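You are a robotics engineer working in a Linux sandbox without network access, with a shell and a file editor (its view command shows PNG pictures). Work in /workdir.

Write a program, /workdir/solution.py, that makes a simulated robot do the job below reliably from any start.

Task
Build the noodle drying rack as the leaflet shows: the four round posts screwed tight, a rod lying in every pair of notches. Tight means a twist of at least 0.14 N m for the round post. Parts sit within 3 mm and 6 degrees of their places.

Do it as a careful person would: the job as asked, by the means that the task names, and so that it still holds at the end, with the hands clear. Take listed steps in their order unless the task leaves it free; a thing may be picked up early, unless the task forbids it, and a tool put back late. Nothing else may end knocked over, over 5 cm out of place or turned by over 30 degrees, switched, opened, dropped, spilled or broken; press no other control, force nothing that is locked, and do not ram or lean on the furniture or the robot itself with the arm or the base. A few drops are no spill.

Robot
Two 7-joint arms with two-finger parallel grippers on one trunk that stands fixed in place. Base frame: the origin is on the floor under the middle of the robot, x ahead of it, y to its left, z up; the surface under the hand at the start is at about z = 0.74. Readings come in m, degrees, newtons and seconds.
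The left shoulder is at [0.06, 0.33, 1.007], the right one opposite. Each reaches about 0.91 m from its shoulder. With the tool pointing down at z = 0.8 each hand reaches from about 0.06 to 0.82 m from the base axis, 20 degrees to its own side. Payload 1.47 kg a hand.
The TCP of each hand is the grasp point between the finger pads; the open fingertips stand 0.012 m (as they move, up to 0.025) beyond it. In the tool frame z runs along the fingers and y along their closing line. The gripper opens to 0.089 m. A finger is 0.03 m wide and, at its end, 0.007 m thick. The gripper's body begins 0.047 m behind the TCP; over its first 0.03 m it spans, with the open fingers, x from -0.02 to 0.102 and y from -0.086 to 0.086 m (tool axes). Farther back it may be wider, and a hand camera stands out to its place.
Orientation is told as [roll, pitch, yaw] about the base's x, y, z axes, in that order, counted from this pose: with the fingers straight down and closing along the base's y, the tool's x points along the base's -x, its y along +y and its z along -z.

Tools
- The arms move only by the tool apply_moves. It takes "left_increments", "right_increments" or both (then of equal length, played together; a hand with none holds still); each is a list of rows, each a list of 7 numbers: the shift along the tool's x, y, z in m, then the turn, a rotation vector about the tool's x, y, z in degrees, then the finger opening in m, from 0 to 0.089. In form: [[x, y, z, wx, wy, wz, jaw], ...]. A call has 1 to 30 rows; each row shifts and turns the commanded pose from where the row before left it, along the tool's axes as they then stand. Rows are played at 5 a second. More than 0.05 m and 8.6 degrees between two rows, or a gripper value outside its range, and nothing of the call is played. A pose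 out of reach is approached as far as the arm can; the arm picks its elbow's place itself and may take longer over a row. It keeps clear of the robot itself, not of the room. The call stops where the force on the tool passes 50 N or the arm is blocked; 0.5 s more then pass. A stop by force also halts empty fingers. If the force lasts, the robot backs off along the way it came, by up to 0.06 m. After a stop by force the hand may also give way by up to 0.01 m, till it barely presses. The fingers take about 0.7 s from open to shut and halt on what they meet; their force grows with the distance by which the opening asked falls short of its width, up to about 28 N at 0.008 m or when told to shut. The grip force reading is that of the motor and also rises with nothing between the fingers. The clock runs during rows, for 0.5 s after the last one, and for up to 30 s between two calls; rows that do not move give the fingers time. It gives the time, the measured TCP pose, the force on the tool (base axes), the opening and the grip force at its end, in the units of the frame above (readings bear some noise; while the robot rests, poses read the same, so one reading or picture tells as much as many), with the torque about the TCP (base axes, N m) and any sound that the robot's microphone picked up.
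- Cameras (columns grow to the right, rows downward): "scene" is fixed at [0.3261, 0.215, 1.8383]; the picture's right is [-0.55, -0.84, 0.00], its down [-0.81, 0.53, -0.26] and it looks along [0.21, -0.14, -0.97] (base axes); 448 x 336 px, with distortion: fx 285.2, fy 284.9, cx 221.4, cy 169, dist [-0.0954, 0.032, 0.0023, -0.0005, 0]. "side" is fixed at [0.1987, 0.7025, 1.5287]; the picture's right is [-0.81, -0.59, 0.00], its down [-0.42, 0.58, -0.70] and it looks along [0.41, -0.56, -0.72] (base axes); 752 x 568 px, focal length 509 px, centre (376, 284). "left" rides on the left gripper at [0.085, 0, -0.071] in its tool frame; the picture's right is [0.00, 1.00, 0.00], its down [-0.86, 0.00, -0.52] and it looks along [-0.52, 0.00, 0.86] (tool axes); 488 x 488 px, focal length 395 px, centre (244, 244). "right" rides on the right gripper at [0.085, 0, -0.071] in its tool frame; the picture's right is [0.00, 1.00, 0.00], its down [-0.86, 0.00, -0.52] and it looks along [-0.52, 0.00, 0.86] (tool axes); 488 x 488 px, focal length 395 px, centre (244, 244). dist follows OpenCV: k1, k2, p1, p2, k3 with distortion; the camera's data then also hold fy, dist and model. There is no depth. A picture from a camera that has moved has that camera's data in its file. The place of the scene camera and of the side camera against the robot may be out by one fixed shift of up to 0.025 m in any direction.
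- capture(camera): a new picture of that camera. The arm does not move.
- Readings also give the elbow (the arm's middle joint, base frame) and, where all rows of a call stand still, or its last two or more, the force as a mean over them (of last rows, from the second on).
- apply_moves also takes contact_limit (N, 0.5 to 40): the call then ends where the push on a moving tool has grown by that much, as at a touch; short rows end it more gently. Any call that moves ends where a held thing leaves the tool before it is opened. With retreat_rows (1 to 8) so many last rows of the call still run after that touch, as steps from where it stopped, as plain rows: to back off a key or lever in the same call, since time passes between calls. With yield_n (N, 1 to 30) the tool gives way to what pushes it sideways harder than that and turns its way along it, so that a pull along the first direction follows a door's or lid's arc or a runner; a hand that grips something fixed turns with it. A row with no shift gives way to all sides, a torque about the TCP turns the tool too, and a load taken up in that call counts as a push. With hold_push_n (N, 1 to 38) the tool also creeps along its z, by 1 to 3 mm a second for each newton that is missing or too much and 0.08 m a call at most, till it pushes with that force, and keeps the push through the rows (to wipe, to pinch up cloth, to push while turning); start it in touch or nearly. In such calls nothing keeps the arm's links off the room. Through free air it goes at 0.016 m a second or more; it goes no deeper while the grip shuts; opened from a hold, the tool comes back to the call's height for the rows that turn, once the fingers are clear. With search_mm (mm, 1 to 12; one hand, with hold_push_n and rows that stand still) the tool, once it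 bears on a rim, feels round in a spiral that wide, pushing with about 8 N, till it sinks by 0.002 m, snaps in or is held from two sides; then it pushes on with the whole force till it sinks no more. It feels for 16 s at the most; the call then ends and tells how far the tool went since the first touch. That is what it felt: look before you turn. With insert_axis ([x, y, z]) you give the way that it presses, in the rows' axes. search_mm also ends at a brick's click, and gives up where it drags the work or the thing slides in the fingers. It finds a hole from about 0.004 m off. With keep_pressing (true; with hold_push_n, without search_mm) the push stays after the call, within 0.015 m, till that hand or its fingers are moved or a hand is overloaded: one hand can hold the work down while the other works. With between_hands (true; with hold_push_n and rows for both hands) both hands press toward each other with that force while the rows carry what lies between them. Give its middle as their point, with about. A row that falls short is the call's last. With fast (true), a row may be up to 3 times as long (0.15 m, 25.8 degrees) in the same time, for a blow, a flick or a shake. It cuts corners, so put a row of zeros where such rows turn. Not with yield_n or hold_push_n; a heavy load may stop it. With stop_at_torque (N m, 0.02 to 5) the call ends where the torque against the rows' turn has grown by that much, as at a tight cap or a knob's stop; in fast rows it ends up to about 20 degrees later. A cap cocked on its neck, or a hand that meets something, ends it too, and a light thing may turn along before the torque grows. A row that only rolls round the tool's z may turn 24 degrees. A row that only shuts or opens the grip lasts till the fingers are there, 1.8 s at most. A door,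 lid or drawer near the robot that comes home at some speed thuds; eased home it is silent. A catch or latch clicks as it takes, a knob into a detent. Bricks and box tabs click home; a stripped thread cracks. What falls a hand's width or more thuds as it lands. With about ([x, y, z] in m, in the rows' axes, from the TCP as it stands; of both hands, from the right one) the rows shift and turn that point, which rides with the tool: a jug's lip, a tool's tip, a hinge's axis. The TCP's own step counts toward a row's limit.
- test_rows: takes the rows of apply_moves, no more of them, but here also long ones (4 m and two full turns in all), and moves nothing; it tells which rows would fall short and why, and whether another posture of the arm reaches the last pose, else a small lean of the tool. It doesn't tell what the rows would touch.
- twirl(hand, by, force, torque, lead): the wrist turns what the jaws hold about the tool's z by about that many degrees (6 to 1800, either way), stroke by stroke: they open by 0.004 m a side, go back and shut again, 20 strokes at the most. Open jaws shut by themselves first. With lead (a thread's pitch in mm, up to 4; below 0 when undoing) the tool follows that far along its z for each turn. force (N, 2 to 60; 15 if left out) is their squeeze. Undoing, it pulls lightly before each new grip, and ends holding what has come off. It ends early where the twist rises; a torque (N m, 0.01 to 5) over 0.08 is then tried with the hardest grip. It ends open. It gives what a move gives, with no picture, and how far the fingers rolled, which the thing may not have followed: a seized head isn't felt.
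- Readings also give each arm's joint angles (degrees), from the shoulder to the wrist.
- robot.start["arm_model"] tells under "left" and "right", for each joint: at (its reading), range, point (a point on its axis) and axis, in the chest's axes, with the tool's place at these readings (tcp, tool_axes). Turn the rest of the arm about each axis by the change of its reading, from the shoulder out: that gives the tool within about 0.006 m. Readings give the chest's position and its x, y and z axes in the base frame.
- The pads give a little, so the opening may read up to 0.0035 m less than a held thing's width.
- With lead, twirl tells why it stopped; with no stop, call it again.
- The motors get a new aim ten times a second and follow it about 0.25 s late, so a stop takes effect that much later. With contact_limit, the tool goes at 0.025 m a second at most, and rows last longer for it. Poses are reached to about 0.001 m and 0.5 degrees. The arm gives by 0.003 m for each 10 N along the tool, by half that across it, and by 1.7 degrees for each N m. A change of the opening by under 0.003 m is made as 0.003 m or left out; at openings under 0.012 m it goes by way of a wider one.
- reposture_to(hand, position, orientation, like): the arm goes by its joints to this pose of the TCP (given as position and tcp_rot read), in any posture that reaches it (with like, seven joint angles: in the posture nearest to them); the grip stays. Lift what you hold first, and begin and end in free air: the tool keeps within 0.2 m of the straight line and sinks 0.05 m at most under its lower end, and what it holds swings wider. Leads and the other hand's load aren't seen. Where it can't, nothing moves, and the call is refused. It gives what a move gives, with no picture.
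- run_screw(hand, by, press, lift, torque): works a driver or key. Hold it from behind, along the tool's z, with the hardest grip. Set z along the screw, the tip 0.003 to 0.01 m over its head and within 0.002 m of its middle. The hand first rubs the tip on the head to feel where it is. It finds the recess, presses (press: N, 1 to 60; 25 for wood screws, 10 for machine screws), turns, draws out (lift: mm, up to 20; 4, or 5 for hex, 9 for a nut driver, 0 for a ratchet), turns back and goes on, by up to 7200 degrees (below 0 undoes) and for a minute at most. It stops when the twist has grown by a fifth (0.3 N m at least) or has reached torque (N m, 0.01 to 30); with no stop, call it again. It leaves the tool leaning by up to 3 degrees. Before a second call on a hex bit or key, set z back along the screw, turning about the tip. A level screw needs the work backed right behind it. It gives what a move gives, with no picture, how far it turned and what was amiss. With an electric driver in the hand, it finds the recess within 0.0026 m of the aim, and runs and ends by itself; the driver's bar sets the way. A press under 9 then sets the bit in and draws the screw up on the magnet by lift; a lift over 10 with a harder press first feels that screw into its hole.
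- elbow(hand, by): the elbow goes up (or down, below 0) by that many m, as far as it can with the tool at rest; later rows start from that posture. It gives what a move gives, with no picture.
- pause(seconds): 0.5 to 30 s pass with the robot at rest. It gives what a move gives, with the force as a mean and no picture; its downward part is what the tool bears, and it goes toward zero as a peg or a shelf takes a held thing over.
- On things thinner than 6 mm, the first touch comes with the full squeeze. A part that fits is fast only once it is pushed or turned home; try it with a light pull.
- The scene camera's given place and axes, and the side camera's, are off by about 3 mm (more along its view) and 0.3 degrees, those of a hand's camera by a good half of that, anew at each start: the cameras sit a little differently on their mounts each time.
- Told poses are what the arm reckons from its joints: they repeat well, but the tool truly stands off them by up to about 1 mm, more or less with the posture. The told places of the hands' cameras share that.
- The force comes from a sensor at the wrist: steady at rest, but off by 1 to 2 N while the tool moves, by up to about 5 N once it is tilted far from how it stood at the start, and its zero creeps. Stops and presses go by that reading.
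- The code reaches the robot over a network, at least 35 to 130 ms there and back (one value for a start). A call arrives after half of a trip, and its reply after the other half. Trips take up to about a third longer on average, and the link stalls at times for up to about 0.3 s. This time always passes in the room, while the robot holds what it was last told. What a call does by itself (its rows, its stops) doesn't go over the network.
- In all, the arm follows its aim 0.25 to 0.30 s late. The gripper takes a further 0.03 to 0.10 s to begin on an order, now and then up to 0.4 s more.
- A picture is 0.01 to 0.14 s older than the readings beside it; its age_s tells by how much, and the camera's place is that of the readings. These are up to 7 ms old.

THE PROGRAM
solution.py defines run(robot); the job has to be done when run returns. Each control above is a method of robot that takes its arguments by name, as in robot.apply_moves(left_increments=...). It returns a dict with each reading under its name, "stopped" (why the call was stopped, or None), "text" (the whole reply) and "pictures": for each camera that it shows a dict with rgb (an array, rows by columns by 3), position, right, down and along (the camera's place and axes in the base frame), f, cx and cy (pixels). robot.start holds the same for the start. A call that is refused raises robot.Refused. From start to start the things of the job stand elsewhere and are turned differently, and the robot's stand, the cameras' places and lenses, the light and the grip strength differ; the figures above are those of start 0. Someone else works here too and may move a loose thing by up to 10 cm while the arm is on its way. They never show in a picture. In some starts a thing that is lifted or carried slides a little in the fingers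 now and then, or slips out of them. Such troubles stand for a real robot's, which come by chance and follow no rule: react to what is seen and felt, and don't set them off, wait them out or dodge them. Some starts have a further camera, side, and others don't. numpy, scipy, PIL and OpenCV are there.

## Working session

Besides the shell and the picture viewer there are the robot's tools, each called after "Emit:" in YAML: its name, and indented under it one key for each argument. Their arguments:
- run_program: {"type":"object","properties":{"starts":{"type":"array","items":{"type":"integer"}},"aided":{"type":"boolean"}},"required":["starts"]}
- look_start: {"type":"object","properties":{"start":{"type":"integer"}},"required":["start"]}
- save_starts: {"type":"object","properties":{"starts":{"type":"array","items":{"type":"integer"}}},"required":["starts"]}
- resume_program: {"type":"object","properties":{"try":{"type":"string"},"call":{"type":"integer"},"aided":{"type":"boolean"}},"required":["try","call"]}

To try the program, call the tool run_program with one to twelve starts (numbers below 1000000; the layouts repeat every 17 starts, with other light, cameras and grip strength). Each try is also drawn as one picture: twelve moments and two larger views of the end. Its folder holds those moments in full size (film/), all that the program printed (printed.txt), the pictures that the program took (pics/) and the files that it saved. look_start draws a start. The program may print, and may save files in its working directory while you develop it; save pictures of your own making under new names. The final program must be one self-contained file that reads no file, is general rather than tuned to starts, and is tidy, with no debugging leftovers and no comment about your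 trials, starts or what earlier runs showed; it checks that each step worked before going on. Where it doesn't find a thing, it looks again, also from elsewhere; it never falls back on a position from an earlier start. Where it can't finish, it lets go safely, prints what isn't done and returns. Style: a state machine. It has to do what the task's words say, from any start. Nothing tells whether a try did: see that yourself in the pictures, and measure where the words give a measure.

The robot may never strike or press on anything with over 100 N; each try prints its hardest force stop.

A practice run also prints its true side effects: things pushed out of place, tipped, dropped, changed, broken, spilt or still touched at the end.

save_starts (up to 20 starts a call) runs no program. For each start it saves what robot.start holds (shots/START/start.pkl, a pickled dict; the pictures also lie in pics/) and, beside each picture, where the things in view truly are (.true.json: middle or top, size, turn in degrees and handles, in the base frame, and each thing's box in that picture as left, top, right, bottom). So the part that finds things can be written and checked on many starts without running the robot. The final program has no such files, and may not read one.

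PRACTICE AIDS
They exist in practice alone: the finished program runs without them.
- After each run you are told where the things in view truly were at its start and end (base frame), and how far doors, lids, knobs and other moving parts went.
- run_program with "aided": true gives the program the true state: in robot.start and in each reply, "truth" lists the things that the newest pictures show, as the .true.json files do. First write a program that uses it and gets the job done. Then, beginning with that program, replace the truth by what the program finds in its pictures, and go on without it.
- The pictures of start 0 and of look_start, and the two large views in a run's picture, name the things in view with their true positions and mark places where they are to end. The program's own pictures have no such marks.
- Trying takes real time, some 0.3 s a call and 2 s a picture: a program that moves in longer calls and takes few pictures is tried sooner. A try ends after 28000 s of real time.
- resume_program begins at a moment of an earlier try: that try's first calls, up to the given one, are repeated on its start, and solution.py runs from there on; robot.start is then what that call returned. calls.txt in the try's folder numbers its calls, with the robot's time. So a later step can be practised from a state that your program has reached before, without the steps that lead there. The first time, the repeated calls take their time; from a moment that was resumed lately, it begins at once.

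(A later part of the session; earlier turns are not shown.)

Emit:
run_program:
  starts: [177,178,179,180,181,182,183,184,185,186,187,188]

```text
start 177: the program ran to its end; ended at 2072 s after 944 calls; force stops 0; side effects: none; picture: runs/044_start177/film.png
truly, at the start (base frame, m): noodle rack base middle [0.659, 0.108, 0.753], turned -91.0 degrees; square post middle [0.743, -0.14, 0.817], turned -90.0 degrees; square post middle [0.743, -0.2, 0.817], turned -90.0 degrees; square post middle [0.743, -0.26, 0.817], turned -90.0 degrees; square post middle [0.743, -0.32, 0.817], turned -90.0 degrees; notched rail middle [0.548, -0.14, 0.76], turned -90.0 degrees; notched rail middle [0.548, -0.2, 0.76], turned -90.0 degrees; notched rail middle [0.505, -0.26, 0.76], turned -91.0 degrees; notched rail middle [0.525, -0.345, 0.76], turned -89.0 degrees; drying rod middle [0.605, 0.522, 0.762], turned 0.0 degrees; drying rod middle [0.605, 0.49, 0.762], turned 0.0 degrees; drying rod middle [0.605, 0.458, 0.762], turned 0.0 degrees; drying rod middle [0.605, 0.426, 0.762], turned 0.0 degrees; drying rod middle [0.605, 0.394, 0.762], turned 0.0 degrees; drying rod middle [0.605, 0.362, 0.762], turned 0.0 degrees; drying rod middle [0.605, 0.33, 0.762], turned 0.0 degrees
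truly, at the end (base frame, m): noodle rack base middle [0.582, 0.093, 0.753], turned -77.0 degrees; square post middle [0.636, 0.234, 0.82], turned -80.0 degrees; square post middle [0.693, -0.009, 0.82], turned -80.0 degrees; square post middle [0.471, 0.196, 0.82], turned -80.0 degrees; square post middle [0.528, -0.048, 0.82], turned -80.0 degrees; notched rail middle [0.554, 0.216, 0.873], turned -77.0 degrees; notched rail middle [0.611, -0.029, 0.873], turned -77.0 degrees; notched rail middle [0.552, 0.216, 0.984], turned -77.0 degrees; notched rail middle [0.61, -0.029, 0.984], turned -77.0 degrees; drying rod middle [0.531, 0.082, 0.994], turned -77.0 degrees; drying rod middle [0.564, 0.088, 0.994], turned -77.0 degrees; drying rod middle [0.597, 0.096, 0.994], turned -77.0 degrees; drying rod middle [0.63, 0.104, 0.994], turned -77.0 degrees; drying rod middle [0.533, 0.08, 0.883], turned -77.0 degrees; drying rod middle [0.566, 0.089, 0.883], turned -77.0 degrees; drying rod middle [0.632, 0.105, 0.883], turned -77.0 degrees
the rack is built

start 178: the program ran to its end; ended at 2203 s after 980 calls; force stops 0; side effects: none; picture: runs/044_start178/film.png
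truly, at the start (base frame, m): noodle rack base middle [0.66, 0.092, 0.753], turned -80.0 degrees; square post middle [0.743, -0.14, 0.817], turned -90.0 degrees; square post middle [0.743, -0.2, 0.817], turned -90.0 degrees; square post middle [0.743, -0.26, 0.817], turned -90.0 degrees; square post middle [0.743, -0.32, 0.817], turned -90.0 degrees; notched rail middle [0.548, -0.14, 0.76], turned -90.0 degrees; notched rail middle [0.548, -0.2, 0.76], turned -90.0 degrees; notched rail middle [0.548, -0.26, 0.76], turned -90.0 degrees; notched rail middle [0.548, -0.32, 0.76], turned -90.0 degrees; drying rod middle [0.592, 0.525, 0.762], turned 1.0 degrees; drying rod middle [0.592, 0.493, 0.762], turned 1.0 degrees; drying rod middle [0.593, 0.461, 0.762], turned 1.0 degrees; drying rod middle [0.593, 0.429, 0.762], turned 1.0 degrees; drying rod middle [0.593, 0.397, 0.762], turned 1.0 degrees; drying rod middle [0.594, 0.365, 0.762], turned 1.0 degrees; drying rod middle [0.594, 0.333, 0.762], turned 1.0 degrees
truly, at the end (base frame, m): noodle rack base middle [0.603, 0.083, 0.753], turned -80.0 degrees; square post middle [0.665, 0.221, 0.82], turned -83.0 degrees; square post middle [0.708, -0.025, 0.82], turned -83.0 degrees; square post middle [0.498, 0.192, 0.82], turned -83.0 degrees; square post middle [0.541, -0.054, 0.82], turned -83.0 degrees; notched rail middle [0.582, 0.206, 0.873], turned -80.0 degrees; notched rail middle [0.626, -0.04, 0.873], turned -80.0 degrees; notched rail middle [0.583, 0.207, 0.984], turned -80.0 degrees; notched rail middle [0.626, -0.041, 0.984], turned -80.0 degrees; drying rod middle [0.555, 0.075, 0.994], turned -80.0 degrees; drying rod middle [0.588, 0.081, 0.994], turned -80.0 degrees; drying rod middle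 [0.622, 0.087, 0.994], turned -80.0 degrees; drying rod middle [0.655, 0.092, 0.994], turned -80.0 degrees; drying rod middle [0.554, 0.075, 0.883], turned -80.0 degrees; drying rod middle [0.588, 0.08, 0.883], turned -80.0 degrees; drying rod middle [0.621, 0.086, 0.883], turned -80.0 degrees
step 2, square post at [-0.125, 0.085, 0.0] on the base: it does not go in
the rack is built

start 179: the program ran to its end; ended at 2157 s after 970 calls; force stops 0; side effects: none; picture: runs/044_start179/film.png
truly, at the start (base frame, m): noodle rack base middle [0.658, -0.021, 0.753], turned -1.0 degrees; square post middle [0.793, -0.24, 0.817], turned -90.0 degrees; square post middle [0.793, -0.3, 0.817], turned -90.0 degrees; square post middle [0.793, -0.36, 0.817], turned -90.0 degrees; square post middle [0.793, -0.42, 0.817], turned -90.0 degrees; notched rail middle [0.598, -0.24, 0.76], turned -90.0 degrees; notched rail middle [0.598, -0.3, 0.76], turned -90.0 degrees; notched rail middle [0.575, -0.346, 0.76], turned -88.0 degrees; notched rail middle [0.565, -0.466, 0.76], turned -71.0 degrees; drying rod middle [0.655, 0.422, 0.762], turned 0.0 degrees; drying rod middle [0.655, 0.39, 0.762], turned 0.0 degrees; drying rod middle [0.655, 0.358, 0.762], turned 0.0 degrees; drying rod middle [0.655, 0.326, 0.762], turned 0.0 degrees; drying rod middle [0.655, 0.294, 0.762], turned 0.0 degrees; drying rod middle [0.655, 0.262, 0.762], turned 0.0 degrees; drying rod middle [0.655, 0.23, 0.762], turned 0.0 degrees
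truly, at the end (base frame, m): noodle rack base middle [0.637, -0.02, 0.753], turned -23.0 degrees; square post middle [0.786, 0.008, 0.82], turned -27.0 degrees; square post middle [0.718, -0.148, 0.82], turned -117.0 degrees; square post middle [0.556, 0.107, 0.82], turned -26.0 degrees; square post middle [0.489, -0.049, 0.82], turned -27.0 degrees; notched rail middle [0.523, 0.03, 0.873], turned -23.0 degrees; notched rail middle [0.752, -0.069, 0.984], turned -23.0 degrees; notched rail middle [0.523, 0.028, 0.984], turned -23.0 degrees; notched rail middle [0.752, -0.069, 0.873], turned -23.0 degrees; drying rod middle [0.657, 0.027, 0.994], turned -23.0 degrees; drying rod middle [0.645, -0.005, 0.994], turned -23.0 degrees; drying rod middle [0.631, -0.036, 0.994], turned -23.0 degrees; drying rod middle [0.617, -0.068, 0.994], turned -23.0 degrees; drying rod middle [0.657, 0.027, 0.883], turned -23.0 degrees; drying rod middle [0.645, -0.004, 0.883], turned -23.0 degrees; drying rod middle [0.631, -0.035, 0.883], turned -23.0 degrees
a rail is not where it was seen
the rack is built

start 180: the simulator could not run this start; take another

start 181: the program ran to its end; ended at 1961 s after 811 calls; force stops 0; side effects: none; picture: runs/044_start181/film.png
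truly, at the start (base frame, m): noodle rack base middle [0.632, 0.043, 0.753], turned -74.0 degrees; square post middle [0.793, -0.19, 0.817], turned -90.0 degrees; square post middle [0.793, -0.25, 0.817], turned -90.0 degrees; square post middle [0.793, -0.31, 0.817], turned -90.0 degrees; square post middle [0.793, -0.37, 0.817], turned -90.0 degrees; notched rail middle [0.598, -0.19, 0.76], turned -90.0 degrees; notched rail middle [0.598, -0.25, 0.76], turned -90.0 degrees; notched rail middle [0.598, -0.31, 0.76], turned -90.0 degrees; notched rail middle [0.598, -0.37, 0.76], turned -90.0 degrees; drying rod middle [0.655, 0.472, 0.762], turned 0.0 degrees; drying rod middle [0.655, 0.44, 0.762], turned 0.0 degrees; drying rod middle [0.655, 0.408, 0.762], turned 0.0 degrees; drying rod middle [0.655, 0.376, 0.762], turned 0.0 degrees; drying rod middle [0.655, 0.344, 0.762], turned 0.0 degrees; drying rod middle [0.655, 0.312, 0.762], turned 0.0 degrees; drying rod middle [0.655, 0.28, 0.762], turned 0.0 degrees
truly, at the end (base frame, m): noodle rack base middle [0.632, 0.043, 0.753], turned -74.0 degrees; square post middle [0.679, 0.187, 0.82], turned -77.0 degrees; square post middle [0.516, 0.14, 0.82], turned -77.0 degrees; square post middle [0.748, -0.053, 0.82], turned -77.0 degrees; square post middle [0.585, -0.1, 0.82], turned -77.0 degrees; notched rail middle [0.597, 0.164, 0.873], turned -74.0 degrees; notched rail middle [0.666, -0.077, 0.873], turned -74.0 degrees; notched rail middle [0.598, 0.163, 0.984], turned -74.0 degrees; notched rail middle [0.668, -0.077, 0.984], turned -74.0 degrees; drying rod middle [0.584, 0.028, 0.994], turned -74.0 degrees; drying rod middle [0.617, 0.039, 0.994], turned -74.0 degrees; drying rod middle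 [0.649, 0.048, 0.994], turned -74.0 degrees; drying rod middle [0.681, 0.057, 0.994], turned -74.0 degrees; drying rod middle [0.583, 0.03, 0.883], turned -74.0 degrees; drying rod middle [0.616, 0.038, 0.883], turned -74.0 degrees; drying rod middle [0.648, 0.049, 0.883], turned -74.0 degrees
the rack is built

start 182: the program ran to its end; ended at 2876 s after 1288 calls; force stops 0; side effects: none; picture: runs/044_start182/film.png
truly, at the start (base frame, m): noodle rack base middle [0.63, -0.016, 0.753], turned -96.0 degrees; square post middle [0.743, -0.24, 0.817], turned -90.0 degrees; square post middle [0.743, -0.3, 0.817], turned -90.0 degrees; square post middle [0.743, -0.36, 0.817], turned -90.0 degrees; square post middle [0.743, -0.42, 0.817], turned -90.0 degrees; notched rail middle [0.548, -0.24, 0.76], turned -90.0 degrees; notched rail middle [0.548, -0.3, 0.76], turned -90.0 degrees; notched rail middle [0.548, -0.36, 0.76], turned -90.0 degrees; notched rail middle [0.548, -0.42, 0.76], turned -90.0 degrees; drying rod middle [0.621, 0.425, 0.762], turned -1.0 degrees; drying rod middle [0.621, 0.393, 0.762], turned -1.0 degrees; drying rod middle [0.621, 0.361, 0.762], turned -1.0 degrees; drying rod middle [0.62, 0.329, 0.762], turned -1.0 degrees; drying rod middle [0.62, 0.297, 0.762], turned -1.0 degrees; drying rod middle [0.619, 0.265, 0.762], turned -1.0 degrees; drying rod middle [0.619, 0.233, 0.762], turned -1.0 degrees
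truly, at the end (base frame, m): noodle rack base middle [0.63, -0.016, 0.753], turned -96.0 degrees; square post middle [0.727, 0.099, 0.82], turned -99.0 degrees; square post middle [0.558, 0.117, 0.82], turned -9.0 degrees; square post middle [0.701, -0.149, 0.82], turned -99.0 degrees; square post middle [0.532, -0.132, 0.82], turned -99.0 degrees; notched rail middle [0.644, 0.107, 0.873], turned -96.0 degrees; notched rail middle [0.618, -0.141, 0.873], turned -96.0 degrees; notched rail middle [0.643, 0.107, 0.984], turned -96.0 degrees; notched rail middle [0.618, -0.141, 0.984], turned -96.0 degrees; drying rod middle [0.579, -0.013, 0.994], turned -96.0 degrees; drying rod middle [0.614, -0.015, 0.994], turned -96.0 degrees; drying rod middle [0.648, -0.019, 0.994], turned -96.0 degrees; drying rod middle [0.681, -0.023, 0.994], turned -96.0 degrees; drying rod middle [0.58, -0.012, 0.883], turned -96.0 degrees; drying rod middle [0.613, -0.014, 0.883], turned -96.0 degrees; drying rod middle [0.647, -0.017, 0.883], turned -96.0 degrees
stopped while trying to bring it over its place and look at both: stopped in row 4 (right hand): the held thing left the tool; the commanded pose is now the measured one
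a rail slipped out of the fingers
stopped while trying to bring it over its place and look at both: stopped in row 8 (right hand): the held thing left the tool; the commanded pose is now the measured one
a round post slipped out of the fingers
not found: {'round post': 1}
not found: {'round post': 1}
stopped while trying to take the part: the fingers met something on the way down
not found: {'round post': 1}
not found: {'round post': 1}
not found: {'round post': 1}
step 5, round post at [-0.125, 0.085, 0.111] on the base: no way to get a part there
a rail is not where it was seen
the rack is built

start 183: the program ran to its end; ended at 1792 s after 736 calls; force stops 0; side effects: none; picture: runs/044_start183/film.png
truly, at the start (base frame, m): noodle rack base middle [0.519, 0.071, 0.753], turned -91.0 degrees; square post middle [0.643, -0.14, 0.817], turned -90.0 degrees; square post middle [0.643, -0.2, 0.817], turned -90.0 degrees; square post middle [0.643, -0.26, 0.817], turned -90.0 degrees; square post middle [0.643, -0.32, 0.817], turned -90.0 degrees; notched rail middle [0.448, -0.14, 0.76], turned -90.0 degrees; notched rail middle [0.448, -0.2, 0.76], turned -90.0 degrees; notched rail middle [0.448, -0.26, 0.76], turned -90.0 degrees; notched rail middle [0.448, -0.32, 0.76], turned -90.0 degrees; drying rod middle [0.497, 0.527, 0.762], turned -1.0 degrees; drying rod middle [0.497, 0.495, 0.762], turned -1.0 degrees; drying rod middle [0.497, 0.463, 0.762], turned -1.0 degrees; drying rod middle [0.497, 0.431, 0.762], turned -1.0 degrees; drying rod middle [0.496, 0.399, 0.762], turned -1.0 degrees; drying rod middle [0.496, 0.367, 0.762], turned -1.0 degrees; drying rod middle [0.496, 0.335, 0.762], turned -1.0 degrees
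truly, at the end (base frame, m): noodle rack base middle [0.519, 0.071, 0.753], turned -91.0 degrees; square post middle [0.606, 0.195, 0.82], turned -94.0 degrees; square post middle [0.436, 0.197, 0.82], turned -4.0 degrees; square post middle [0.602, -0.055, 0.82], turned -94.0 degrees; square post middle [0.432, -0.053, 0.82], turned -94.0 degrees; notched rail middle [0.521, 0.196, 0.873], turned -91.0 degrees; notched rail middle [0.518, -0.054, 0.873], turned -91.0 degrees; notched rail middle [0.521, 0.196, 0.984], turned -91.0 degrees; notched rail middle [0.518, -0.055, 0.984], turned -91.0 degrees; drying rod middle [0.469, 0.073, 0.994], turned -91.0 degrees; drying rod middle [0.503, 0.072, 0.994], turned -91.0 degrees; drying rod middle [0.537, 0.071, 0.994], turned -91.0 degrees; drying rod middle [0.571, 0.071, 0.994], turned -91.0 degrees; drying rod middle [0.469, 0.072, 0.883], turned -91.0 degrees; drying rod middle [0.503, 0.071, 0.883], turned -91.0 degrees; drying rod middle [0.537, 0.072, 0.883], turned -91.0 degrees
the rack is built

start 184: the program ran to its end; ended at 2123 s after 914 calls; force stops 0; side effects: none; picture: runs/044_start184/film.png
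truly, at the start (base frame, m): noodle rack base middle [0.699, 0.039, 0.753], turned -81.0 degrees; square post middle [0.793, -0.19, 0.817], turned -90.0 degrees; square post middle [0.793, -0.25, 0.817], turned -90.0 degrees; square post middle [0.793, -0.31, 0.817], turned -90.0 degrees; square post middle [0.793, -0.37, 0.817], turned -90.0 degrees; notched rail middle [0.598, -0.19, 0.76], turned -90.0 degrees; notched rail middle [0.598, -0.25, 0.76], turned -90.0 degrees; notched rail middle [0.598, -0.31, 0.76], turned -90.0 degrees; notched rail middle [0.558, -0.365, 0.76], turned 90.0 degrees; drying rod middle [0.637, 0.476, 0.762], turned 3.0 degrees; drying rod middle [0.638, 0.444, 0.762], turned 3.0 degrees; drying rod middle [0.64, 0.412, 0.762], turned 3.0 degrees; drying rod middle [0.641, 0.381, 0.762], turned 3.0 degrees; drying rod middle [0.643, 0.349, 0.762], turned 3.0 degrees; drying rod middle [0.644, 0.317, 0.762], turned 3.0 degrees; drying rod middle [0.646, 0.285, 0.762], turned 3.0 degrees
truly, at the end (base frame, m): noodle rack base middle [0.637, 0.049, 0.753], turned -81.0 degrees; square post middle [0.701, 0.186, 0.82], turned -84.0 degrees; square post middle [0.533, 0.159, 0.82], turned -84.0 degrees; square post middle [0.741, -0.061, 0.82], turned -84.0 degrees; square post middle [0.573, -0.088, 0.82], turned -84.0 degrees; notched rail middle [0.618, 0.173, 0.873], turned -80.0 degrees; notched rail middle [0.658, -0.076, 0.873], turned -81.0 degrees; notched rail middle [0.618, 0.172, 0.984], turned -81.0 degrees; notched rail middle [0.658, -0.075, 0.984], turned 99.0 degrees; drying rod middle [0.588, 0.041, 0.994], turned -81.0 degrees; drying rod middle [0.621, 0.047, 0.994], turned -81.0 degrees; drying rod middle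 [0.655, 0.052, 0.994], turned -81.0 degrees; drying rod middle [0.689, 0.057, 0.994], turned -81.0 degrees; drying rod middle [0.588, 0.042, 0.883], turned -81.0 degrees; drying rod middle [0.622, 0.047, 0.883], turned -81.0 degrees; drying rod middle [0.655, 0.052, 0.883], turned -81.0 degrees
the rack is built

start 185: the program ran to its end; ended at 2219 s after 982 calls; force stops 0; side effects: none; picture: runs/044_start185/film.png
truly, at the start (base frame, m): noodle rack base middle [0.635, -0.01, 0.753], turned -90.0 degrees; square post middle [0.743, -0.24, 0.817], turned -90.0 degrees; square post middle [0.743, -0.3, 0.817], turned -90.0 degrees; square post middle [0.743, -0.36, 0.817], turned -90.0 degrees; square post middle [0.743, -0.42, 0.817], turned -90.0 degrees; notched rail middle [0.52, -0.242, 0.76], turned -78.0 degrees; notched rail middle [0.548, -0.3, 0.76], turned -90.0 degrees; notched rail middle [0.548, -0.36, 0.76], turned -90.0 degrees; notched rail middle [0.505, -0.405, 0.76], turned -95.0 degrees; drying rod middle [0.605, 0.422, 0.762], turned 0.0 degrees; drying rod middle [0.605, 0.39, 0.762], turned 0.0 degrees; drying rod middle [0.605, 0.358, 0.762], turned 0.0 degrees; drying rod middle [0.605, 0.326, 0.762], turned 0.0 degrees; drying rod middle [0.605, 0.294, 0.762], turned 0.0 degrees; drying rod middle [0.605, 0.262, 0.762], turned 0.0 degrees; drying rod middle [0.605, 0.23, 0.762], turned 0.0 degrees
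truly, at the end (base frame, m): noodle rack base middle [0.635, -0.01, 0.753], turned -90.0 degrees; square post middle [0.72, 0.116, 0.82], turned -93.0 degrees; square post middle [0.72, -0.134, 0.82], turned -93.0 degrees; square post middle [0.55, -0.135, 0.821], turned -93.0 degrees; square post middle [0.55, 0.115, 0.82], turned -93.0 degrees; notched rail middle [0.635, 0.115, 0.873], turned -89.0 degrees; notched rail middle [0.635, -0.135, 0.873], turned -90.0 degrees; notched rail middle [0.636, 0.115, 0.984], turned -90.0 degrees; notched rail middle [0.636, -0.136, 0.984], turned -90.0 degrees; drying rod middle [0.586, -0.01, 0.994], turned -90.0 degrees; drying rod middle [0.618, -0.009, 0.994], turned -90.0 degrees; drying rod middle [0.652, -0.008, 0.994], turned -90.0 degrees; drying rod middle [0.686, -0.009, 0.994], turned -90.0 degrees; drying rod middle [0.585, -0.009, 0.883], turned -90.0 degrees; drying rod middle [0.618, -0.009, 0.883], turned -90.0 degrees; drying rod middle [0.652, -0.009, 0.883], turned -90.0 degrees
step 2, square post at [-0.125, -0.085, 0.0] on the base: it does not go in
a rod is not where it was seen
stopped while trying to lay it on a bare spot instead: stopped in row 20 (right hand): the held thing left the tool; the commanded pose is now the measured one
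a rod slipped out of the fingers
the rack is built

start 186: the program ran to its end; ended at 2247 s after 1030 calls; force stops 0; side effects: none; picture: runs/044_start186/film.png
truly, at the start (base frame, m): noodle rack base middle [0.671, -0.069, 0.753], turned -163.0 degrees; square post middle [0.793, -0.29, 0.817], turned -90.0 degrees; square post middle [0.793, -0.35, 0.817], turned -90.0 degrees; square post middle [0.793, -0.41, 0.817], turned -90.0 degrees; square post middle [0.793, -0.47, 0.817], turned -90.0 degrees; notched rail middle [0.598, -0.29, 0.76], turned -90.0 degrees; notched rail middle [0.555, -0.339, 0.76], turned 88.0 degrees; notched rail middle [0.598, -0.41, 0.76], turned -90.0 degrees; notched rail middle [0.589, -0.49, 0.76], turned 95.0 degrees; drying rod middle [0.646, 0.376, 0.762], turned 3.0 degrees; drying rod middle [0.648, 0.344, 0.762], turned 3.0 degrees; drying rod middle [0.649, 0.312, 0.762], turned 3.0 degrees; drying rod middle [0.651, 0.28, 0.762], turned 3.0 degrees; drying rod middle [0.652, 0.248, 0.762], turned 3.0 degrees; drying rod middle [0.654, 0.216, 0.762], turned 3.0 degrees; drying rod middle [0.656, 0.184, 0.762], turned 3.0 degrees
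truly, at the end (base frame, m): noodle rack base middle [0.61, -0.058, 0.753], turned 165.0 degrees; square post middle [0.753, -0.01, 0.82], turned -109.0 degrees; square post middle [0.708, -0.174, 0.821], turned -109.0 degrees; square post middle [0.512, 0.056, 0.82], turned -19.0 degrees; square post middle [0.467, -0.107, 0.82], turned -109.0 degrees; notched rail middle [0.731, -0.09, 0.873], turned -15.0 degrees; notched rail middle [0.489, -0.024, 0.873], turned 165.0 degrees; notched rail middle [0.731, -0.091, 0.984], turned -15.0 degrees; notched rail middle [0.49, -0.025, 0.984], turned 165.0 degrees; drying rod middle [0.624, -0.009, 0.994], turned -16.0 degrees; drying rod middle [0.615, -0.041, 0.994], turned -15.0 degrees; drying rod middle [0.606, -0.075, 0.994], turned -15.0 degrees; drying rod middle [0.598, -0.108, 0.994], turned -15.0 degrees; drying rod middle [0.624, -0.008, 0.883], turned -15.0 degrees; drying rod middle [0.615, -0.041, 0.883], turned -15.0 degrees; drying rod middle [0.606, -0.073, 0.883], turned -15.0 degrees
step 2, square post at [0.125, 0.085, 0.0] on the base: it does not go in
stopped while trying to bring it over its place and look at both: stopped in row 12 (right hand): the held thing left the tool; the commanded pose is now the measured one
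a round post slipped out of the fingers
stopped while trying to bring it over its place and look at both: stopped in row 6 (right hand): the held thing left the tool; the commanded pose is now the measured one
a rail slipped out of the fingers
the rack is built

start 187: the program ran to its end; ended at 2115 s after 910 calls; force stops 0; side effects: none; picture: runs/044_start187/film.png
truly, at the start (base frame, m): noodle rack base middle [0.558, 0.048, 0.753], turned -99.0 degrees; square post middle [0.643, -0.19, 0.817], turned -90.0 degrees; square post middle [0.643, -0.25, 0.817], turned -90.0 degrees; square post middle [0.643, -0.31, 0.817], turned -90.0 degrees; square post middle [0.643, -0.37, 0.817], turned -90.0 degrees; notched rail middle [0.448, -0.19, 0.76], turned -90.0 degrees; notched rail middle [0.448, -0.25, 0.76], turned -90.0 degrees; notched rail middle [0.448, -0.31, 0.76], turned -90.0 degrees; notched rail middle [0.448, -0.37, 0.76], turned -90.0 degrees; drying rod middle [0.505, 0.472, 0.762], turned 0.0 degrees; drying rod middle [0.505, 0.44, 0.762], turned 0.0 degrees; drying rod middle [0.505, 0.408, 0.762], turned 0.0 degrees; drying rod middle [0.505, 0.376, 0.762], turned 0.0 degrees; drying rod middle [0.505, 0.344, 0.762], turned 0.0 degrees; drying rod middle [0.505, 0.312, 0.762], turned 0.0 degrees; drying rod middle [0.505, 0.28, 0.762], turned 0.0 degrees
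truly, at the end (base frame, m): noodle rack base middle [0.558, 0.048, 0.753], turned -99.0 degrees; square post middle [0.661, 0.158, 0.82], turned -12.0 degrees; square post middle [0.493, 0.184, 0.82], turned -12.0 degrees; square post middle [0.624, -0.089, 0.82], turned -102.0 degrees; square post middle [0.456, -0.063, 0.82], turned -102.0 degrees; notched rail middle [0.577, 0.172, 0.873], turned -98.0 degrees; notched rail middle [0.541, -0.076, 0.873], turned -99.0 degrees; notched rail middle [0.578, 0.17, 0.984], turned 81.0 degrees; notched rail middle [0.541, -0.077, 0.984], turned -99.0 degrees; drying rod middle [0.51, 0.055, 0.994], turned -99.0 degrees; drying rod middle [0.543, 0.049, 0.994], turned -99.0 degrees; drying rod middle [0.577, 0.045, 0.994], turned -99.0 degrees; drying rod middle [0.61, 0.039, 0.994], turned -99.0 degrees; drying rod middle [0.509, 0.055, 0.883], turned -98.0 degrees; drying rod middle [0.543, 0.05, 0.883], turned -98.0 degrees; drying rod middle [0.609, 0.04, 0.883], turned -98.0 degrees
stopped while trying to bring it over its place and look at both: stopped in row 7 (left hand): the held thing left the tool; the commanded pose is now the measured one
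a rail slipped out of the fingers
stopped while trying to bring it over its place and look at both: stopped in row 10 (left hand): the held thing left the tool; the commanded pose is now the measured one
a rod slipped out of the fingers
the rack is built

start 188: the program ran to its end; ended at 2041 s after 903 calls; force stops 0; side effects: none; picture: runs/044_start188/film.png
truly, at the start (base frame, m): noodle rack base middle [0.656, -0.035, 0.753], turned 164.0 degrees; square post middle [0.793, -0.29, 0.817], turned -90.0 degrees; square post middle [0.793, -0.35, 0.817], turned -90.0 degrees; square post middle [0.793, -0.41, 0.817], turned -90.0 degrees; square post middle [0.793, -0.47, 0.817], turned -90.0 degrees; notched rail middle [0.598, -0.29, 0.76], turned -90.0 degrees; notched rail middle [0.584, -0.374, 0.76], turned 79.0 degrees; notched rail middle [0.563, -0.541, 0.751], turned 85.0 degrees; notched rail middle [0.598, -0.47, 0.76], turned -90.0 degrees; drying rod middle [0.663, 0.375, 0.762], turned 0.0 degrees; drying rod middle [0.663, 0.343, 0.762], turned 0.0 degrees; drying rod middle [0.663, 0.311, 0.762], turned 0.0 degrees; drying rod middle [0.663, 0.279, 0.762], turned 0.0 degrees; drying rod middle [0.663, 0.247, 0.762], turned 0.0 degrees; drying rod middle [0.663, 0.215, 0.762], turned 0.0 degrees; drying rod middle [0.663, 0.183, 0.762], turned 0.0 degrees
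truly, at the end (base frame, m): noodle rack base middle [0.652, -0.055, 0.753], turned 157.0 degrees; square post middle [0.8, -0.026, 0.82], turned -26.0 degrees; square post middle [0.733, -0.182, 0.82], turned -117.0 degrees; square post middle [0.57, 0.072, 0.82], turned -26.0 degrees; square post middle [0.503, -0.084, 0.82], turned -26.0 degrees; notched rail middle [0.538, -0.005, 0.873], turned -23.0 degrees; notched rail middle [0.767, -0.104, 0.984], turned 157.0 degrees; notched rail middle [0.767, -0.103, 0.873], turned 157.0 degrees; notched rail middle [0.537, -0.006, 0.984], turned -23.0 degrees; drying rod middle [0.672, -0.008, 0.994], turned -23.0 degrees; drying rod middle [0.659, -0.039, 0.994], turned -23.0 degrees; drying rod middle [0.646, -0.071, 0.994], turned -23.0 degrees; drying rod middle [0.632, -0.102, 0.994], turned -23.0 degrees; drying rod middle [0.672, -0.006, 0.883], turned -23.0 degrees; drying rod middle [0.659, -0.038, 0.883], turned -23.0 degrees; drying rod middle [0.646, -0.069, 0.883], turned -23.0 degrees
a rail is not where it was seen
the rack is built
```

```bash
cd /workdir && cat dev/chk.py; cat > v/b044.txt <<'E'
177|582 93 -77|636 234 693 -9 471 196 528 -48|554 216 873 611 -29 873 552 216 984 610 -29 984|531 82 994 564 88 994 597 96 994 630 104 994 533 80 883 566 89 883 632 105 883
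178|603 83 -80|665 221 708 -25 498 192 541 -54|582 206 873 626 -40 873 583 207 984 626 -41 984|555 75 994 588 81 994 622 87 994 655 92 994 554 75 883 588 80 883 621 86 883
179|637 -20 -23|786 8 718 -148 556 107 489 -49|523 30 873 752 -69 984 523 28 984 752 -69 873|657 27 994 645 -5 994 631 -36 994 617 -68 994 657 27 883 645 -4 883 631 -35 883
181|632 43 -74|679 187 516 140 748 -53 585 -100|597 164 873 666 -77 873 598 163 984 668 -77 984|584 28 994 617 39 994 649 48 994 681 57 994 583 30 883 616 38 883 648 49 883
182|630 -16 -96|727 99 558 117 701 -149 532 -132|644 107 873 618 -141 873 643 107 984 618 -141 984|579 -13 994 614 -15 994 648 -19 994 681 -23 994 580 -12 883 613 -14 883 647 -17 883
183|519 71 -91|606 195 436 197 602 -55 432 -53|521 196 873 518 -54 873 521 196 984 518 -55 984|469 73 994 503 72 994 537 71 994 571 71 994 469 72 883 503 71 883 537 72 883
184|637 49 -81|701 186 533 159 741 -61 573 -88|618 173 873 658 -76 873 618 172 984 658 -75 984|588 41 994 621 47 994 655 52 994 689 57 994 588 42 883 622 47 883 655 52 883
185|635 -10 -90|720 116 720 -134 550 -135 550 115|635 115 873 635 -135 873 636 115 984 636 -136 984|586 -10 994 618 -9 994 652 -8 994 686 -9 994 585 -9 883 618 -9 883 652 -9 883
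186|610 -58 165|753 -10 708 -174 512 56 467 -107|731 -90 873 489 -24 873 731 -91 984 490 -25 984|624 -9 994 615 -41 994 606 -75 994 598 -108 994 624 -8 883 615 -41 883 606 -73 883
187|558 48 -99|661 158 493 184 624 -89 456 -63|577 172 873 541 -76 873 578 170 984 541 -77 984|510 55 994 543 49 994 577 45 994 610 39 994 509 55 883 543 50 883 609 40 883
188|652 -55 157|800 -26 733 -182 570 72 503 -84|538 -5 873 767 -104 984 767 -103 873 537 -6 984|672 -8 994 659 -39 994 646 -71 994 632 -102 994 672 -6 883 659 -38 883 646 -69 883
E
python3 dev/chk.py < v/b044.txt; cat v/rp1.txt v/rp2.txt; ls dev/rp_*.pkl; ps aux | grep rp_dump | head -3
```

```text
"""chk.py < compact truth: name | base x y yaw | posts x y ... | rails x y z ... | rods x y z ...  (mm)"""
import sys,numpy as np
for line in sys.stdin:
    if not line.strip(): continue
    n,b,p,r,d=line.split('|'); f=lambda s,k:np.array(s.split(),float).reshape(-1,k)
    b=f(b,3)[0]; p=f(p,2); r=f(r,3); d=f(d,3)
    best=None
    for yaw in b[2]+np.linspace(-.5,.5,21):
        a=np.radians(yaw); R=np.array([[np.cos(a),np.sin(a)],[-np.sin(a),np.cos(a)]])
        q=(p-b[:2])@R.T; e=q-np.sign(q)*(125,85); c=np.clip(e.mean(0)*0.7,-.5,.5); s=((e-c)**2).sum()
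        if best is None or s<best[0]: best=(s,R,c,e-c)
    _,R,c,e=best
    q=(r[:,:2]-b[:2])@R.T-c; er=q-np.sign(q)*(125,0)
    q=(d[:,:2]-b[:2])@R.T-c; N=np.array([-51,-17,17,51]); ed=q-np.c_[0*q[:,0],N[np.abs(q[:,1:]-N).argmin(1)]]
    L=lambda e:np.linalg.norm(e,axis=1)
    print(n,'posts %.1f rails %.1f'%(L(e).max(),L(er).max()),'frames x %.1f'%er[:,0].mean(),'rods',' '.join('%s(%.1f,%.1f)%s'%('U' if z>900 else 'L',x,y,'!' if np.hypot(x,y)>2.5 else '') for (x,y),z in zip(ed,d[:,2])))
177 posts 0.5 rails 1.9 frames x -0.4 rods U(-0.7,-1.2) U(0.9,-1.7) U(0.7,-1.8) U(0.4,-1.8) L(1.7,0.3) L(0.4,0.5) L(-0.1,0.4)
178 posts 0.5 rails 1.9 frames x 0.6 rods U(-0.0,2.3) U(-0.3,1.8) U(-0.3,2.3) U(0.4,1.7) L(-0.2,1.3) L(0.7,1.6) L(0.5,1.2)
179 posts 0.4 rails 1.3 frames x 0.2 rods U(-0.6,0.3) U(1.1,0.2) U(0.5,0.2) U(0.4,-0.7) L(-0.6,0.3) L(0.7,1.1) L(0.1,1.1)
181 posts 0.4 rails 1.5 frames x 0.2 rods U(1.5,0.6) U(0.0,1.4) U(0.2,0.6) U(0.4,-0.1) L(-0.7,0.2) L(0.7,0.1) L(-1.0,-0.1)
182 posts 0.4 rails 1.8 frames x 0.7 rods U(2.1,0.3) U(0.5,1.3) U(0.9,1.5) U(1.5,0.8) L(1.0,1.2) L(-0.4,0.2) L(-1.0,0.3)
183 posts 0.3 rails 1.3 frames x 0.2 rods U(-1.3,1.0) U(-0.8,1.0) U(-0.3,1.0) U(-0.8,1.0) L(-0.3,1.0) L(0.2,1.0) L(-1.3,1.0)
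184 posts 0.2 rails 1.9 frames x 0.7 rods U(0.1,1.4) U(-0.6,0.9) U(-0.1,1.2) U(0.4,1.6) L(-0.9,1.5) L(-0.4,1.9) L(-0.1,1.2)
185 posts 0.5 rails 1.6 frames x 0.6 rods U(0.3,2.0) U(-0.7,0.0) U(-1.6,0.0) U(-0.6,0.0) L(-0.7,1.0) L(-0.7,0.0) L(-0.6,0.0)
186 posts 0.6 rails 1.8 frames x 0.0 rods U(-0.3,-0.5) U(-0.2,-1.2) U(-0.5,-0.0) U(-1.6,-0.1) L(-0.1,-1.4) L(-0.2,-1.2) L(0.0,-2.0)
187 posts 0.5 rails 1.7 frames x 0.3 rods U(-0.0,2.1) U(1.0,1.6) U(-0.2,1.8) U(0.8,1.4) L(0.1,1.1) L(-0.0,1.5) L(-0.0,0.2)
188 posts 0.3 rails 1.5 frames x -0.4 rods U(-0.2,-0.2) U(-0.5,-0.6) U(-1.1,-0.1) U(-0.4,-0.1) L(0.6,-2.1) L(-0.1,-1.5) L(-0.3,-1.9)
043_start170 916 916 14
043_start169 1055 1055 13
043_start165 968 968 12
043_start166 922 922 12
043_start167 971 971 12
043_start168 991 991 12
042_start154 962 962 12
042_start155 828 828 12
042_start159 908 908 12
043_start171 1164 1164 14
dev/rp_042_start154.pkl
dev/rp_042_start155.pkl
dev/rp_042_start159.pkl
dev/rp_043_start165.pkl
dev/rp_043_start166.pkl
dev/rp_043_start167.pkl
dev/rp_043_start168.pkl
dev/rp_043_start169.pkl
dev/rp_043_start170.pkl
dev/rp_043_start171.pkl
agent    22998  0.0  0.0   4320  2640 ?        S    13:52   0:00 grep rp_dump
```

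View /workdir/runs/044_start182/film.png

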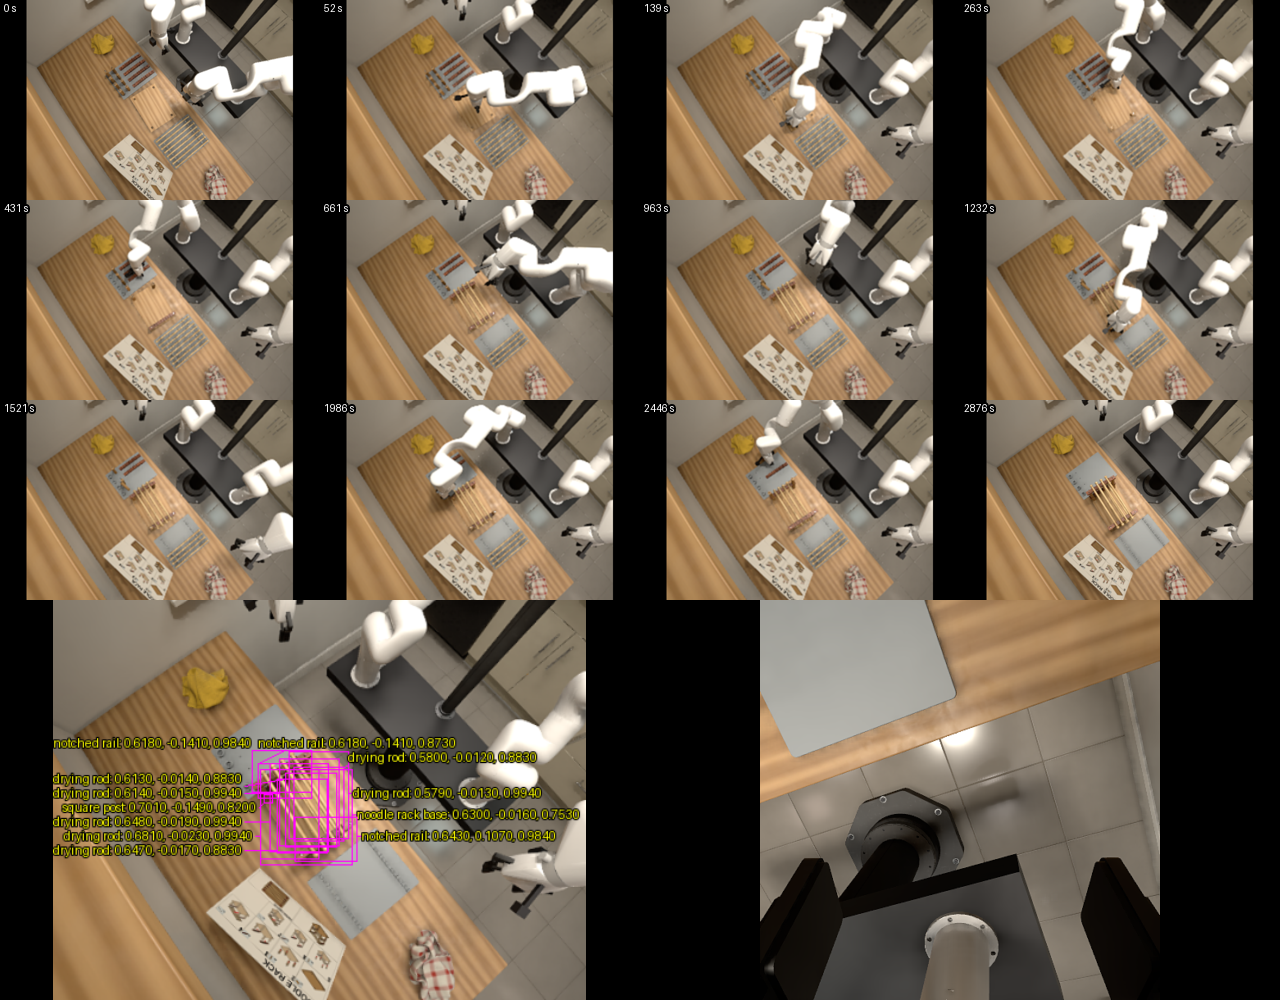

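```bash
cd /workdir; ls runs/044_start182; ls runs/044_start182/pics | wc -l; sed -n 1,12p runs/044_start182/calls.txt | cut -c1-250; grep -n "left the tool" runs/044_start182/calls.txt | cut -c1-250; cat dev/mt.py; cat dev/replay.py; cat dev/hook.py
```

```text
calls.txt
film
film.png
pics
printed.txt
solution.py
704
1 1.2 s apply_moves
2 7.6 s apply_moves
3 8.8 s apply_moves
4 15.2 s apply_moves
5 16.6 s reposture_to
6 18.0 s apply_moves
7 18.1 s capture
8 20.1 s apply_moves
9 20.1 s capture
10 21.9 s apply_moves
11 21.9 s capture
12 23.9 s apply_moves
"""mt.py run from to [cols] [scale] -> montage of captured pictures"""
import sys,pickle,cv2,numpy as np,os
run,a,b=sys.argv[1],int(sys.argv[2]),int(sys.argv[3]); cols=int(sys.argv[4]) if len(sys.argv)>4 else 4; sc=float(sys.argv[5]) if len(sys.argv)>5 else 0.8
first,calls=pickle.load(open(f'/workdir/runs/{run}/calls.pkl','rb')); ims=[]
for i,(n,k,r) in enumerate(calls,1):
    if a<=i<=b and n=='capture':
        im=cv2.imdecode(r['pictures'][k['camera']]['png'],1)[...,::-1]; im=cv2.resize(im,None,fx=sc,fy=sc,interpolation=cv2.INTER_AREA if sc<1 else cv2.INTER_CUBIC)
        cv2.putText(im,f'{i}{k["camera"][0]}',(4,16),0,0.5,(0,255,255),1); ims.append(im)
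while len(ims)%cols: ims.append(ims[0]*0)
if os.path.exists('/workdir/v/a.png'): os.remove('/workdir/v/a.png')
cv2.imwrite('/workdir/v/a.png',np.vstack([np.hstack(ims[i:i+cols]) for i in range(0,len(ims),cols)]))
"""Replays a recorded try offline: replay.load(folder, code) -> module, robot"""
import pickle, cv2, numpy as np, types, sys, os
class Refused(Exception): pass
def unpack(r):
    if isinstance(r, str): return r
    out = dict(r)
    out['pictures'] = {c: {**{k: v for k, v in p.items() if k != 'png'}, 'rgb': cv2.imdecode(p['png'], 1)} for c, p in r['pictures'].items()}
    return out
class Fake:
    Refused = Refused
    def __init__(s, folder, upto=None):
        first, s.calls = pickle.load(open(folder + '/calls.pkl', 'rb'))
        s.start = unpack(first); s.i = 0; s.upto = upto or len(s.calls)
    def __getattr__(s, name):
        def call(**kw):
            if s.i >= s.upto: raise KeyboardInterrupt
            n, k, r = s.calls[s.i]
            if n != name:
                print('DIVERGED at', s.i, n, name); raise KeyboardInterrupt
            s.i += 1
            if isinstance(r, str): raise Refused(r)
            return unpack(r)
        return call
def module(path):
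    m = types.ModuleType('sol'); sys.modules['sol'] = m
    exec(compile(open(path).read(), path, 'exec'), m.__dict__)
    return m
def load(folder, code=None, upto=None):
    return module(code or folder + '/solution.py'), Fake(folder, upto)


# ==== DEV HOOK
import pickle, time, traceback, sys
np.set_printoptions(precision=4, suppress=True, linewidth=200)
LOG = []
class Recorder:
    def __init__(s, robot):
        s.r = robot; s.start = robot.start; s.Refused = robot.Refused; s.calls = []; s.t = 0.0; s.truth = robot.start.get('truth')
        s.first = s.pack(robot.start); s.n = 0
    def pack(s, reply):
        out = {k: v for k, v in reply.items() if k not in ('pictures',)}
        out['pictures'] = {c: {**{k: v for k, v in p.items() if k != 'rgb'}, 'png': cv2.imencode('.png', p['rgb'])[1]} for c, p in (reply.get('pictures') or {}).items()}
        return out
    def __getattr__(s, name):
        def call(**kw):
            s.n += 1
            try:
                reply = getattr(s.r, name)(**kw)
            except s.r.Refused as e:
                s.calls.append((name, kw, str(e))); log('REFUSED', name, e); raise
            s.calls.append((name, kw, s.pack(reply))); s.t = reply.get('time_s', s.t)
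            if reply.get('truth'): s.truth = reply['truth']
            if name == 'apply_moves':
                h = 'left' if 'left_increments' in kw else 'right'
                extra = [l for l in reply['text'].split('\n') if not l.startswith(('left', 'right', 'chest', 'time_s', 'stopped', 'truth')) and l.strip()]
                opts = {k: v for k, v in kw.items() if 'increments' not in k}
                log('   ', h[0], len(kw[h + '_increments']), 'p', reply[h + '_position'], reply[h + '_tcp_rot'], 'F', reply[h + '_ft_force'], 'T', reply[h + '_ft_torque'], 'w', reply[h + '_width'], 'j', np.round(reply[h + '_joint angles'])[[0, 2, 6]].astype(int), opts or '', (reply['stopped'] or '')[:90], str(extra)[:300] if extra else '')
            elif name == 'test_rows' and any('short' in k for k in reply): log('    test_rows', reply['text'][:200])
            elif name == 'reposture_to': log('    reposture', kw['hand'], reply[kw['hand'] + '_position'], reply[kw['hand'] + '_tcp_rot'], reply[kw['hand'] + '_joint angles'], reply['stopped'] or '')
            elif name == 'capture': log('    capture', kw['camera'])
            return reply
        return call
REC = None
def log(*a):
    LOG.append('%4d %7.1f ' % (REC.n, REC.t) + ' '.join(str(x) for x in a))
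_print = print
def print(*a):
    log('PRINT', *a); _print('%.0f' % REC.t, *a)
_fit = fit
VERBOSE = [True]
def fit(parts, views, others, frame, spread, *a, **k):
    f = _fit(parts, views, others, frame, spread, *a, **k)
    if VERBOSE[0]:
        c = frame[:3, 3]
        log('      fit', parts[0].shape.name, len(parts), 'views', len(views), 'score %.2f' % f.score, f.seen, 'at', c, 'd', np.round((carried(f.motion, c) - c) * 1000, 1), np.round(rotation_vector(f.motion[:3, :3]), 1))
    return f
_find_loose = Scene.find_loose
def find_loose(self, views, shape, floors, rests, tries):
    VERBOSE[0] = False; t = time.process_time()
    r = _find_loose(self, views, shape, floors, rests, tries)
    log('      searched', shape.name, floors, '%.0fs' % (time.process_time() - t), sorted([round(s, 2) for s, _ in r], reverse=True)[:12])
    VERBOSE[0] = True
    return r
_admit = Scene.admit
def admit(self, matches, least):
    n = len(self.loose); _admit(self, matches, least)
    for p in self.loose[n:]:
        log('      found', p.shape.name, p.middle, 'axis', p.pose[:3, 2], 'x', p.pose[:3, 0], '%.2f' % [s for s, q in matches if q is p][0])
Scene.admit = admit
Scene.find_loose = find_loose
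def _wrap(name):
    f = getattr(Builder, name)
    def g(self, *a):
        log(name.upper(), self.arm.name, self.slot or '')
        if name == 'approach':
            p = self.plan; log('    plan', p.arm.name, p.part.middle, 'cost %.1f' % p.cost, 'lean', lean_of(p.part.pose @ inverse(p.grip)), lean_of(p.goal @ inverse(p.grip)), 'grip', p.grip[:3, 3], self.purpose.name)
        if STOP(self, name): raise KeyboardInterrupt
        try:
            r = f(self, *a)
        except (Halted, REC.Refused):
            raise
        except Exception:
            _print(traceback.format_exc()[-1200:]); log(traceback.format_exc()); raise
        if name == 'final_twist': log('    twist %.3f' % r); TW.append(round(float(r), 2))
        return r
    setattr(Builder, name, g)
TW = []
def STOP(self, name): return False
for _n in [s.name.lower() for s in State if s is not State.DONE] + ['final_twist', 'set_aside']: _wrap(_n)
BUILDER = None
def run(robot, dump=True):
    global REC, BUILDER
    REC = Recorder(robot); t = time.time(); c = time.process_time()
    BUILDER = b = Builder(REC)
    try:
        b.run()
    except KeyboardInterrupt:
        pass
    except Exception:
        _print(traceback.format_exc()[-1500:]); log(traceback.format_exc())
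    finally:
        _print('sim %.0fs real %.0fs cpu %.0fs calls %d surveys %d halts %d shifts %d twists %s' % (REC.t, time.time() - t, time.process_time() - c, REC.n, b.surveys, b.halts, b.shifts, TW))
        if dump:
            open('log.txt', 'w').write('\n'.join(LOG) + '\n')
            pickle.dump((REC.first, REC.calls), open('calls.pkl', 'wb'))
```

```bash
cd /workdir && ls runs/044_start182/pics | head -8; ls runs/044_start182/pics | tail -8; cat runs/044_start182/pics/$(ls runs/044_start182/pics | grep json | tail -1); echo; grep -n capture runs/044_start182/calls.txt | wc -l; ls runs/044_start182/pics/*.png | wc -l; ls runs/044_start182/film
cat > v/last.py <<'E'
import glob,cv2,numpy as np,sys
ims=[]
for r in sorted(glob.glob('/workdir/runs/%s_start*'%sys.argv[1])):
    ps=sorted(glob.glob(r+'/pics/*.png'),key=lambda p:int(p.split('/')[-1].split('_')[0]))
    if len(ps)<10: continue
    im=cv2.imread(ps[-3]); im=cv2.resize(im,None,fx=.8,fy=.8,interpolation=cv2.INTER_AREA); cv2.putText(im,r[-3:],(4,18),0,.6,(0,255,255),2); ims.append(im)
while len(ims)%4: ims.append(ims[0]*0)
cv2.imwrite('/workdir/v/a.png',np.vstack([np.hstack(ims[i:i+4]) for i in range(0,len(ims),4)]))
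E
python3 v/last.py 044
```

```text
000_left.json
000_left.png
000_right.json
000_right.png
000_scene.json
000_scene.png
000_side.json
000_side.png
993_left.json
993_left.png
995_left.json
995_left.png
997_left.json
997_left.png
999_left.json
999_left.png
{"position": [0.6641, 0.0456, 1.3147], "right": [-0.2165, -0.9762, -0.0012], "down": [-0.9747, 0.2161, 0.0582], "along": [-0.0566, 0.0137, -0.9983], "f": 395.4, "cx": 244.0, "cy": 244.0, "age_s": 0.105}
348
352
00_0s.png
01_52s.png
02_139s.png
03_263s.png
04_431s.png
05_661s.png
06_963s.png
07_1232s.png
08_1521s.png
09_1986s.png
10_2446s.png
11_2876s.png
```

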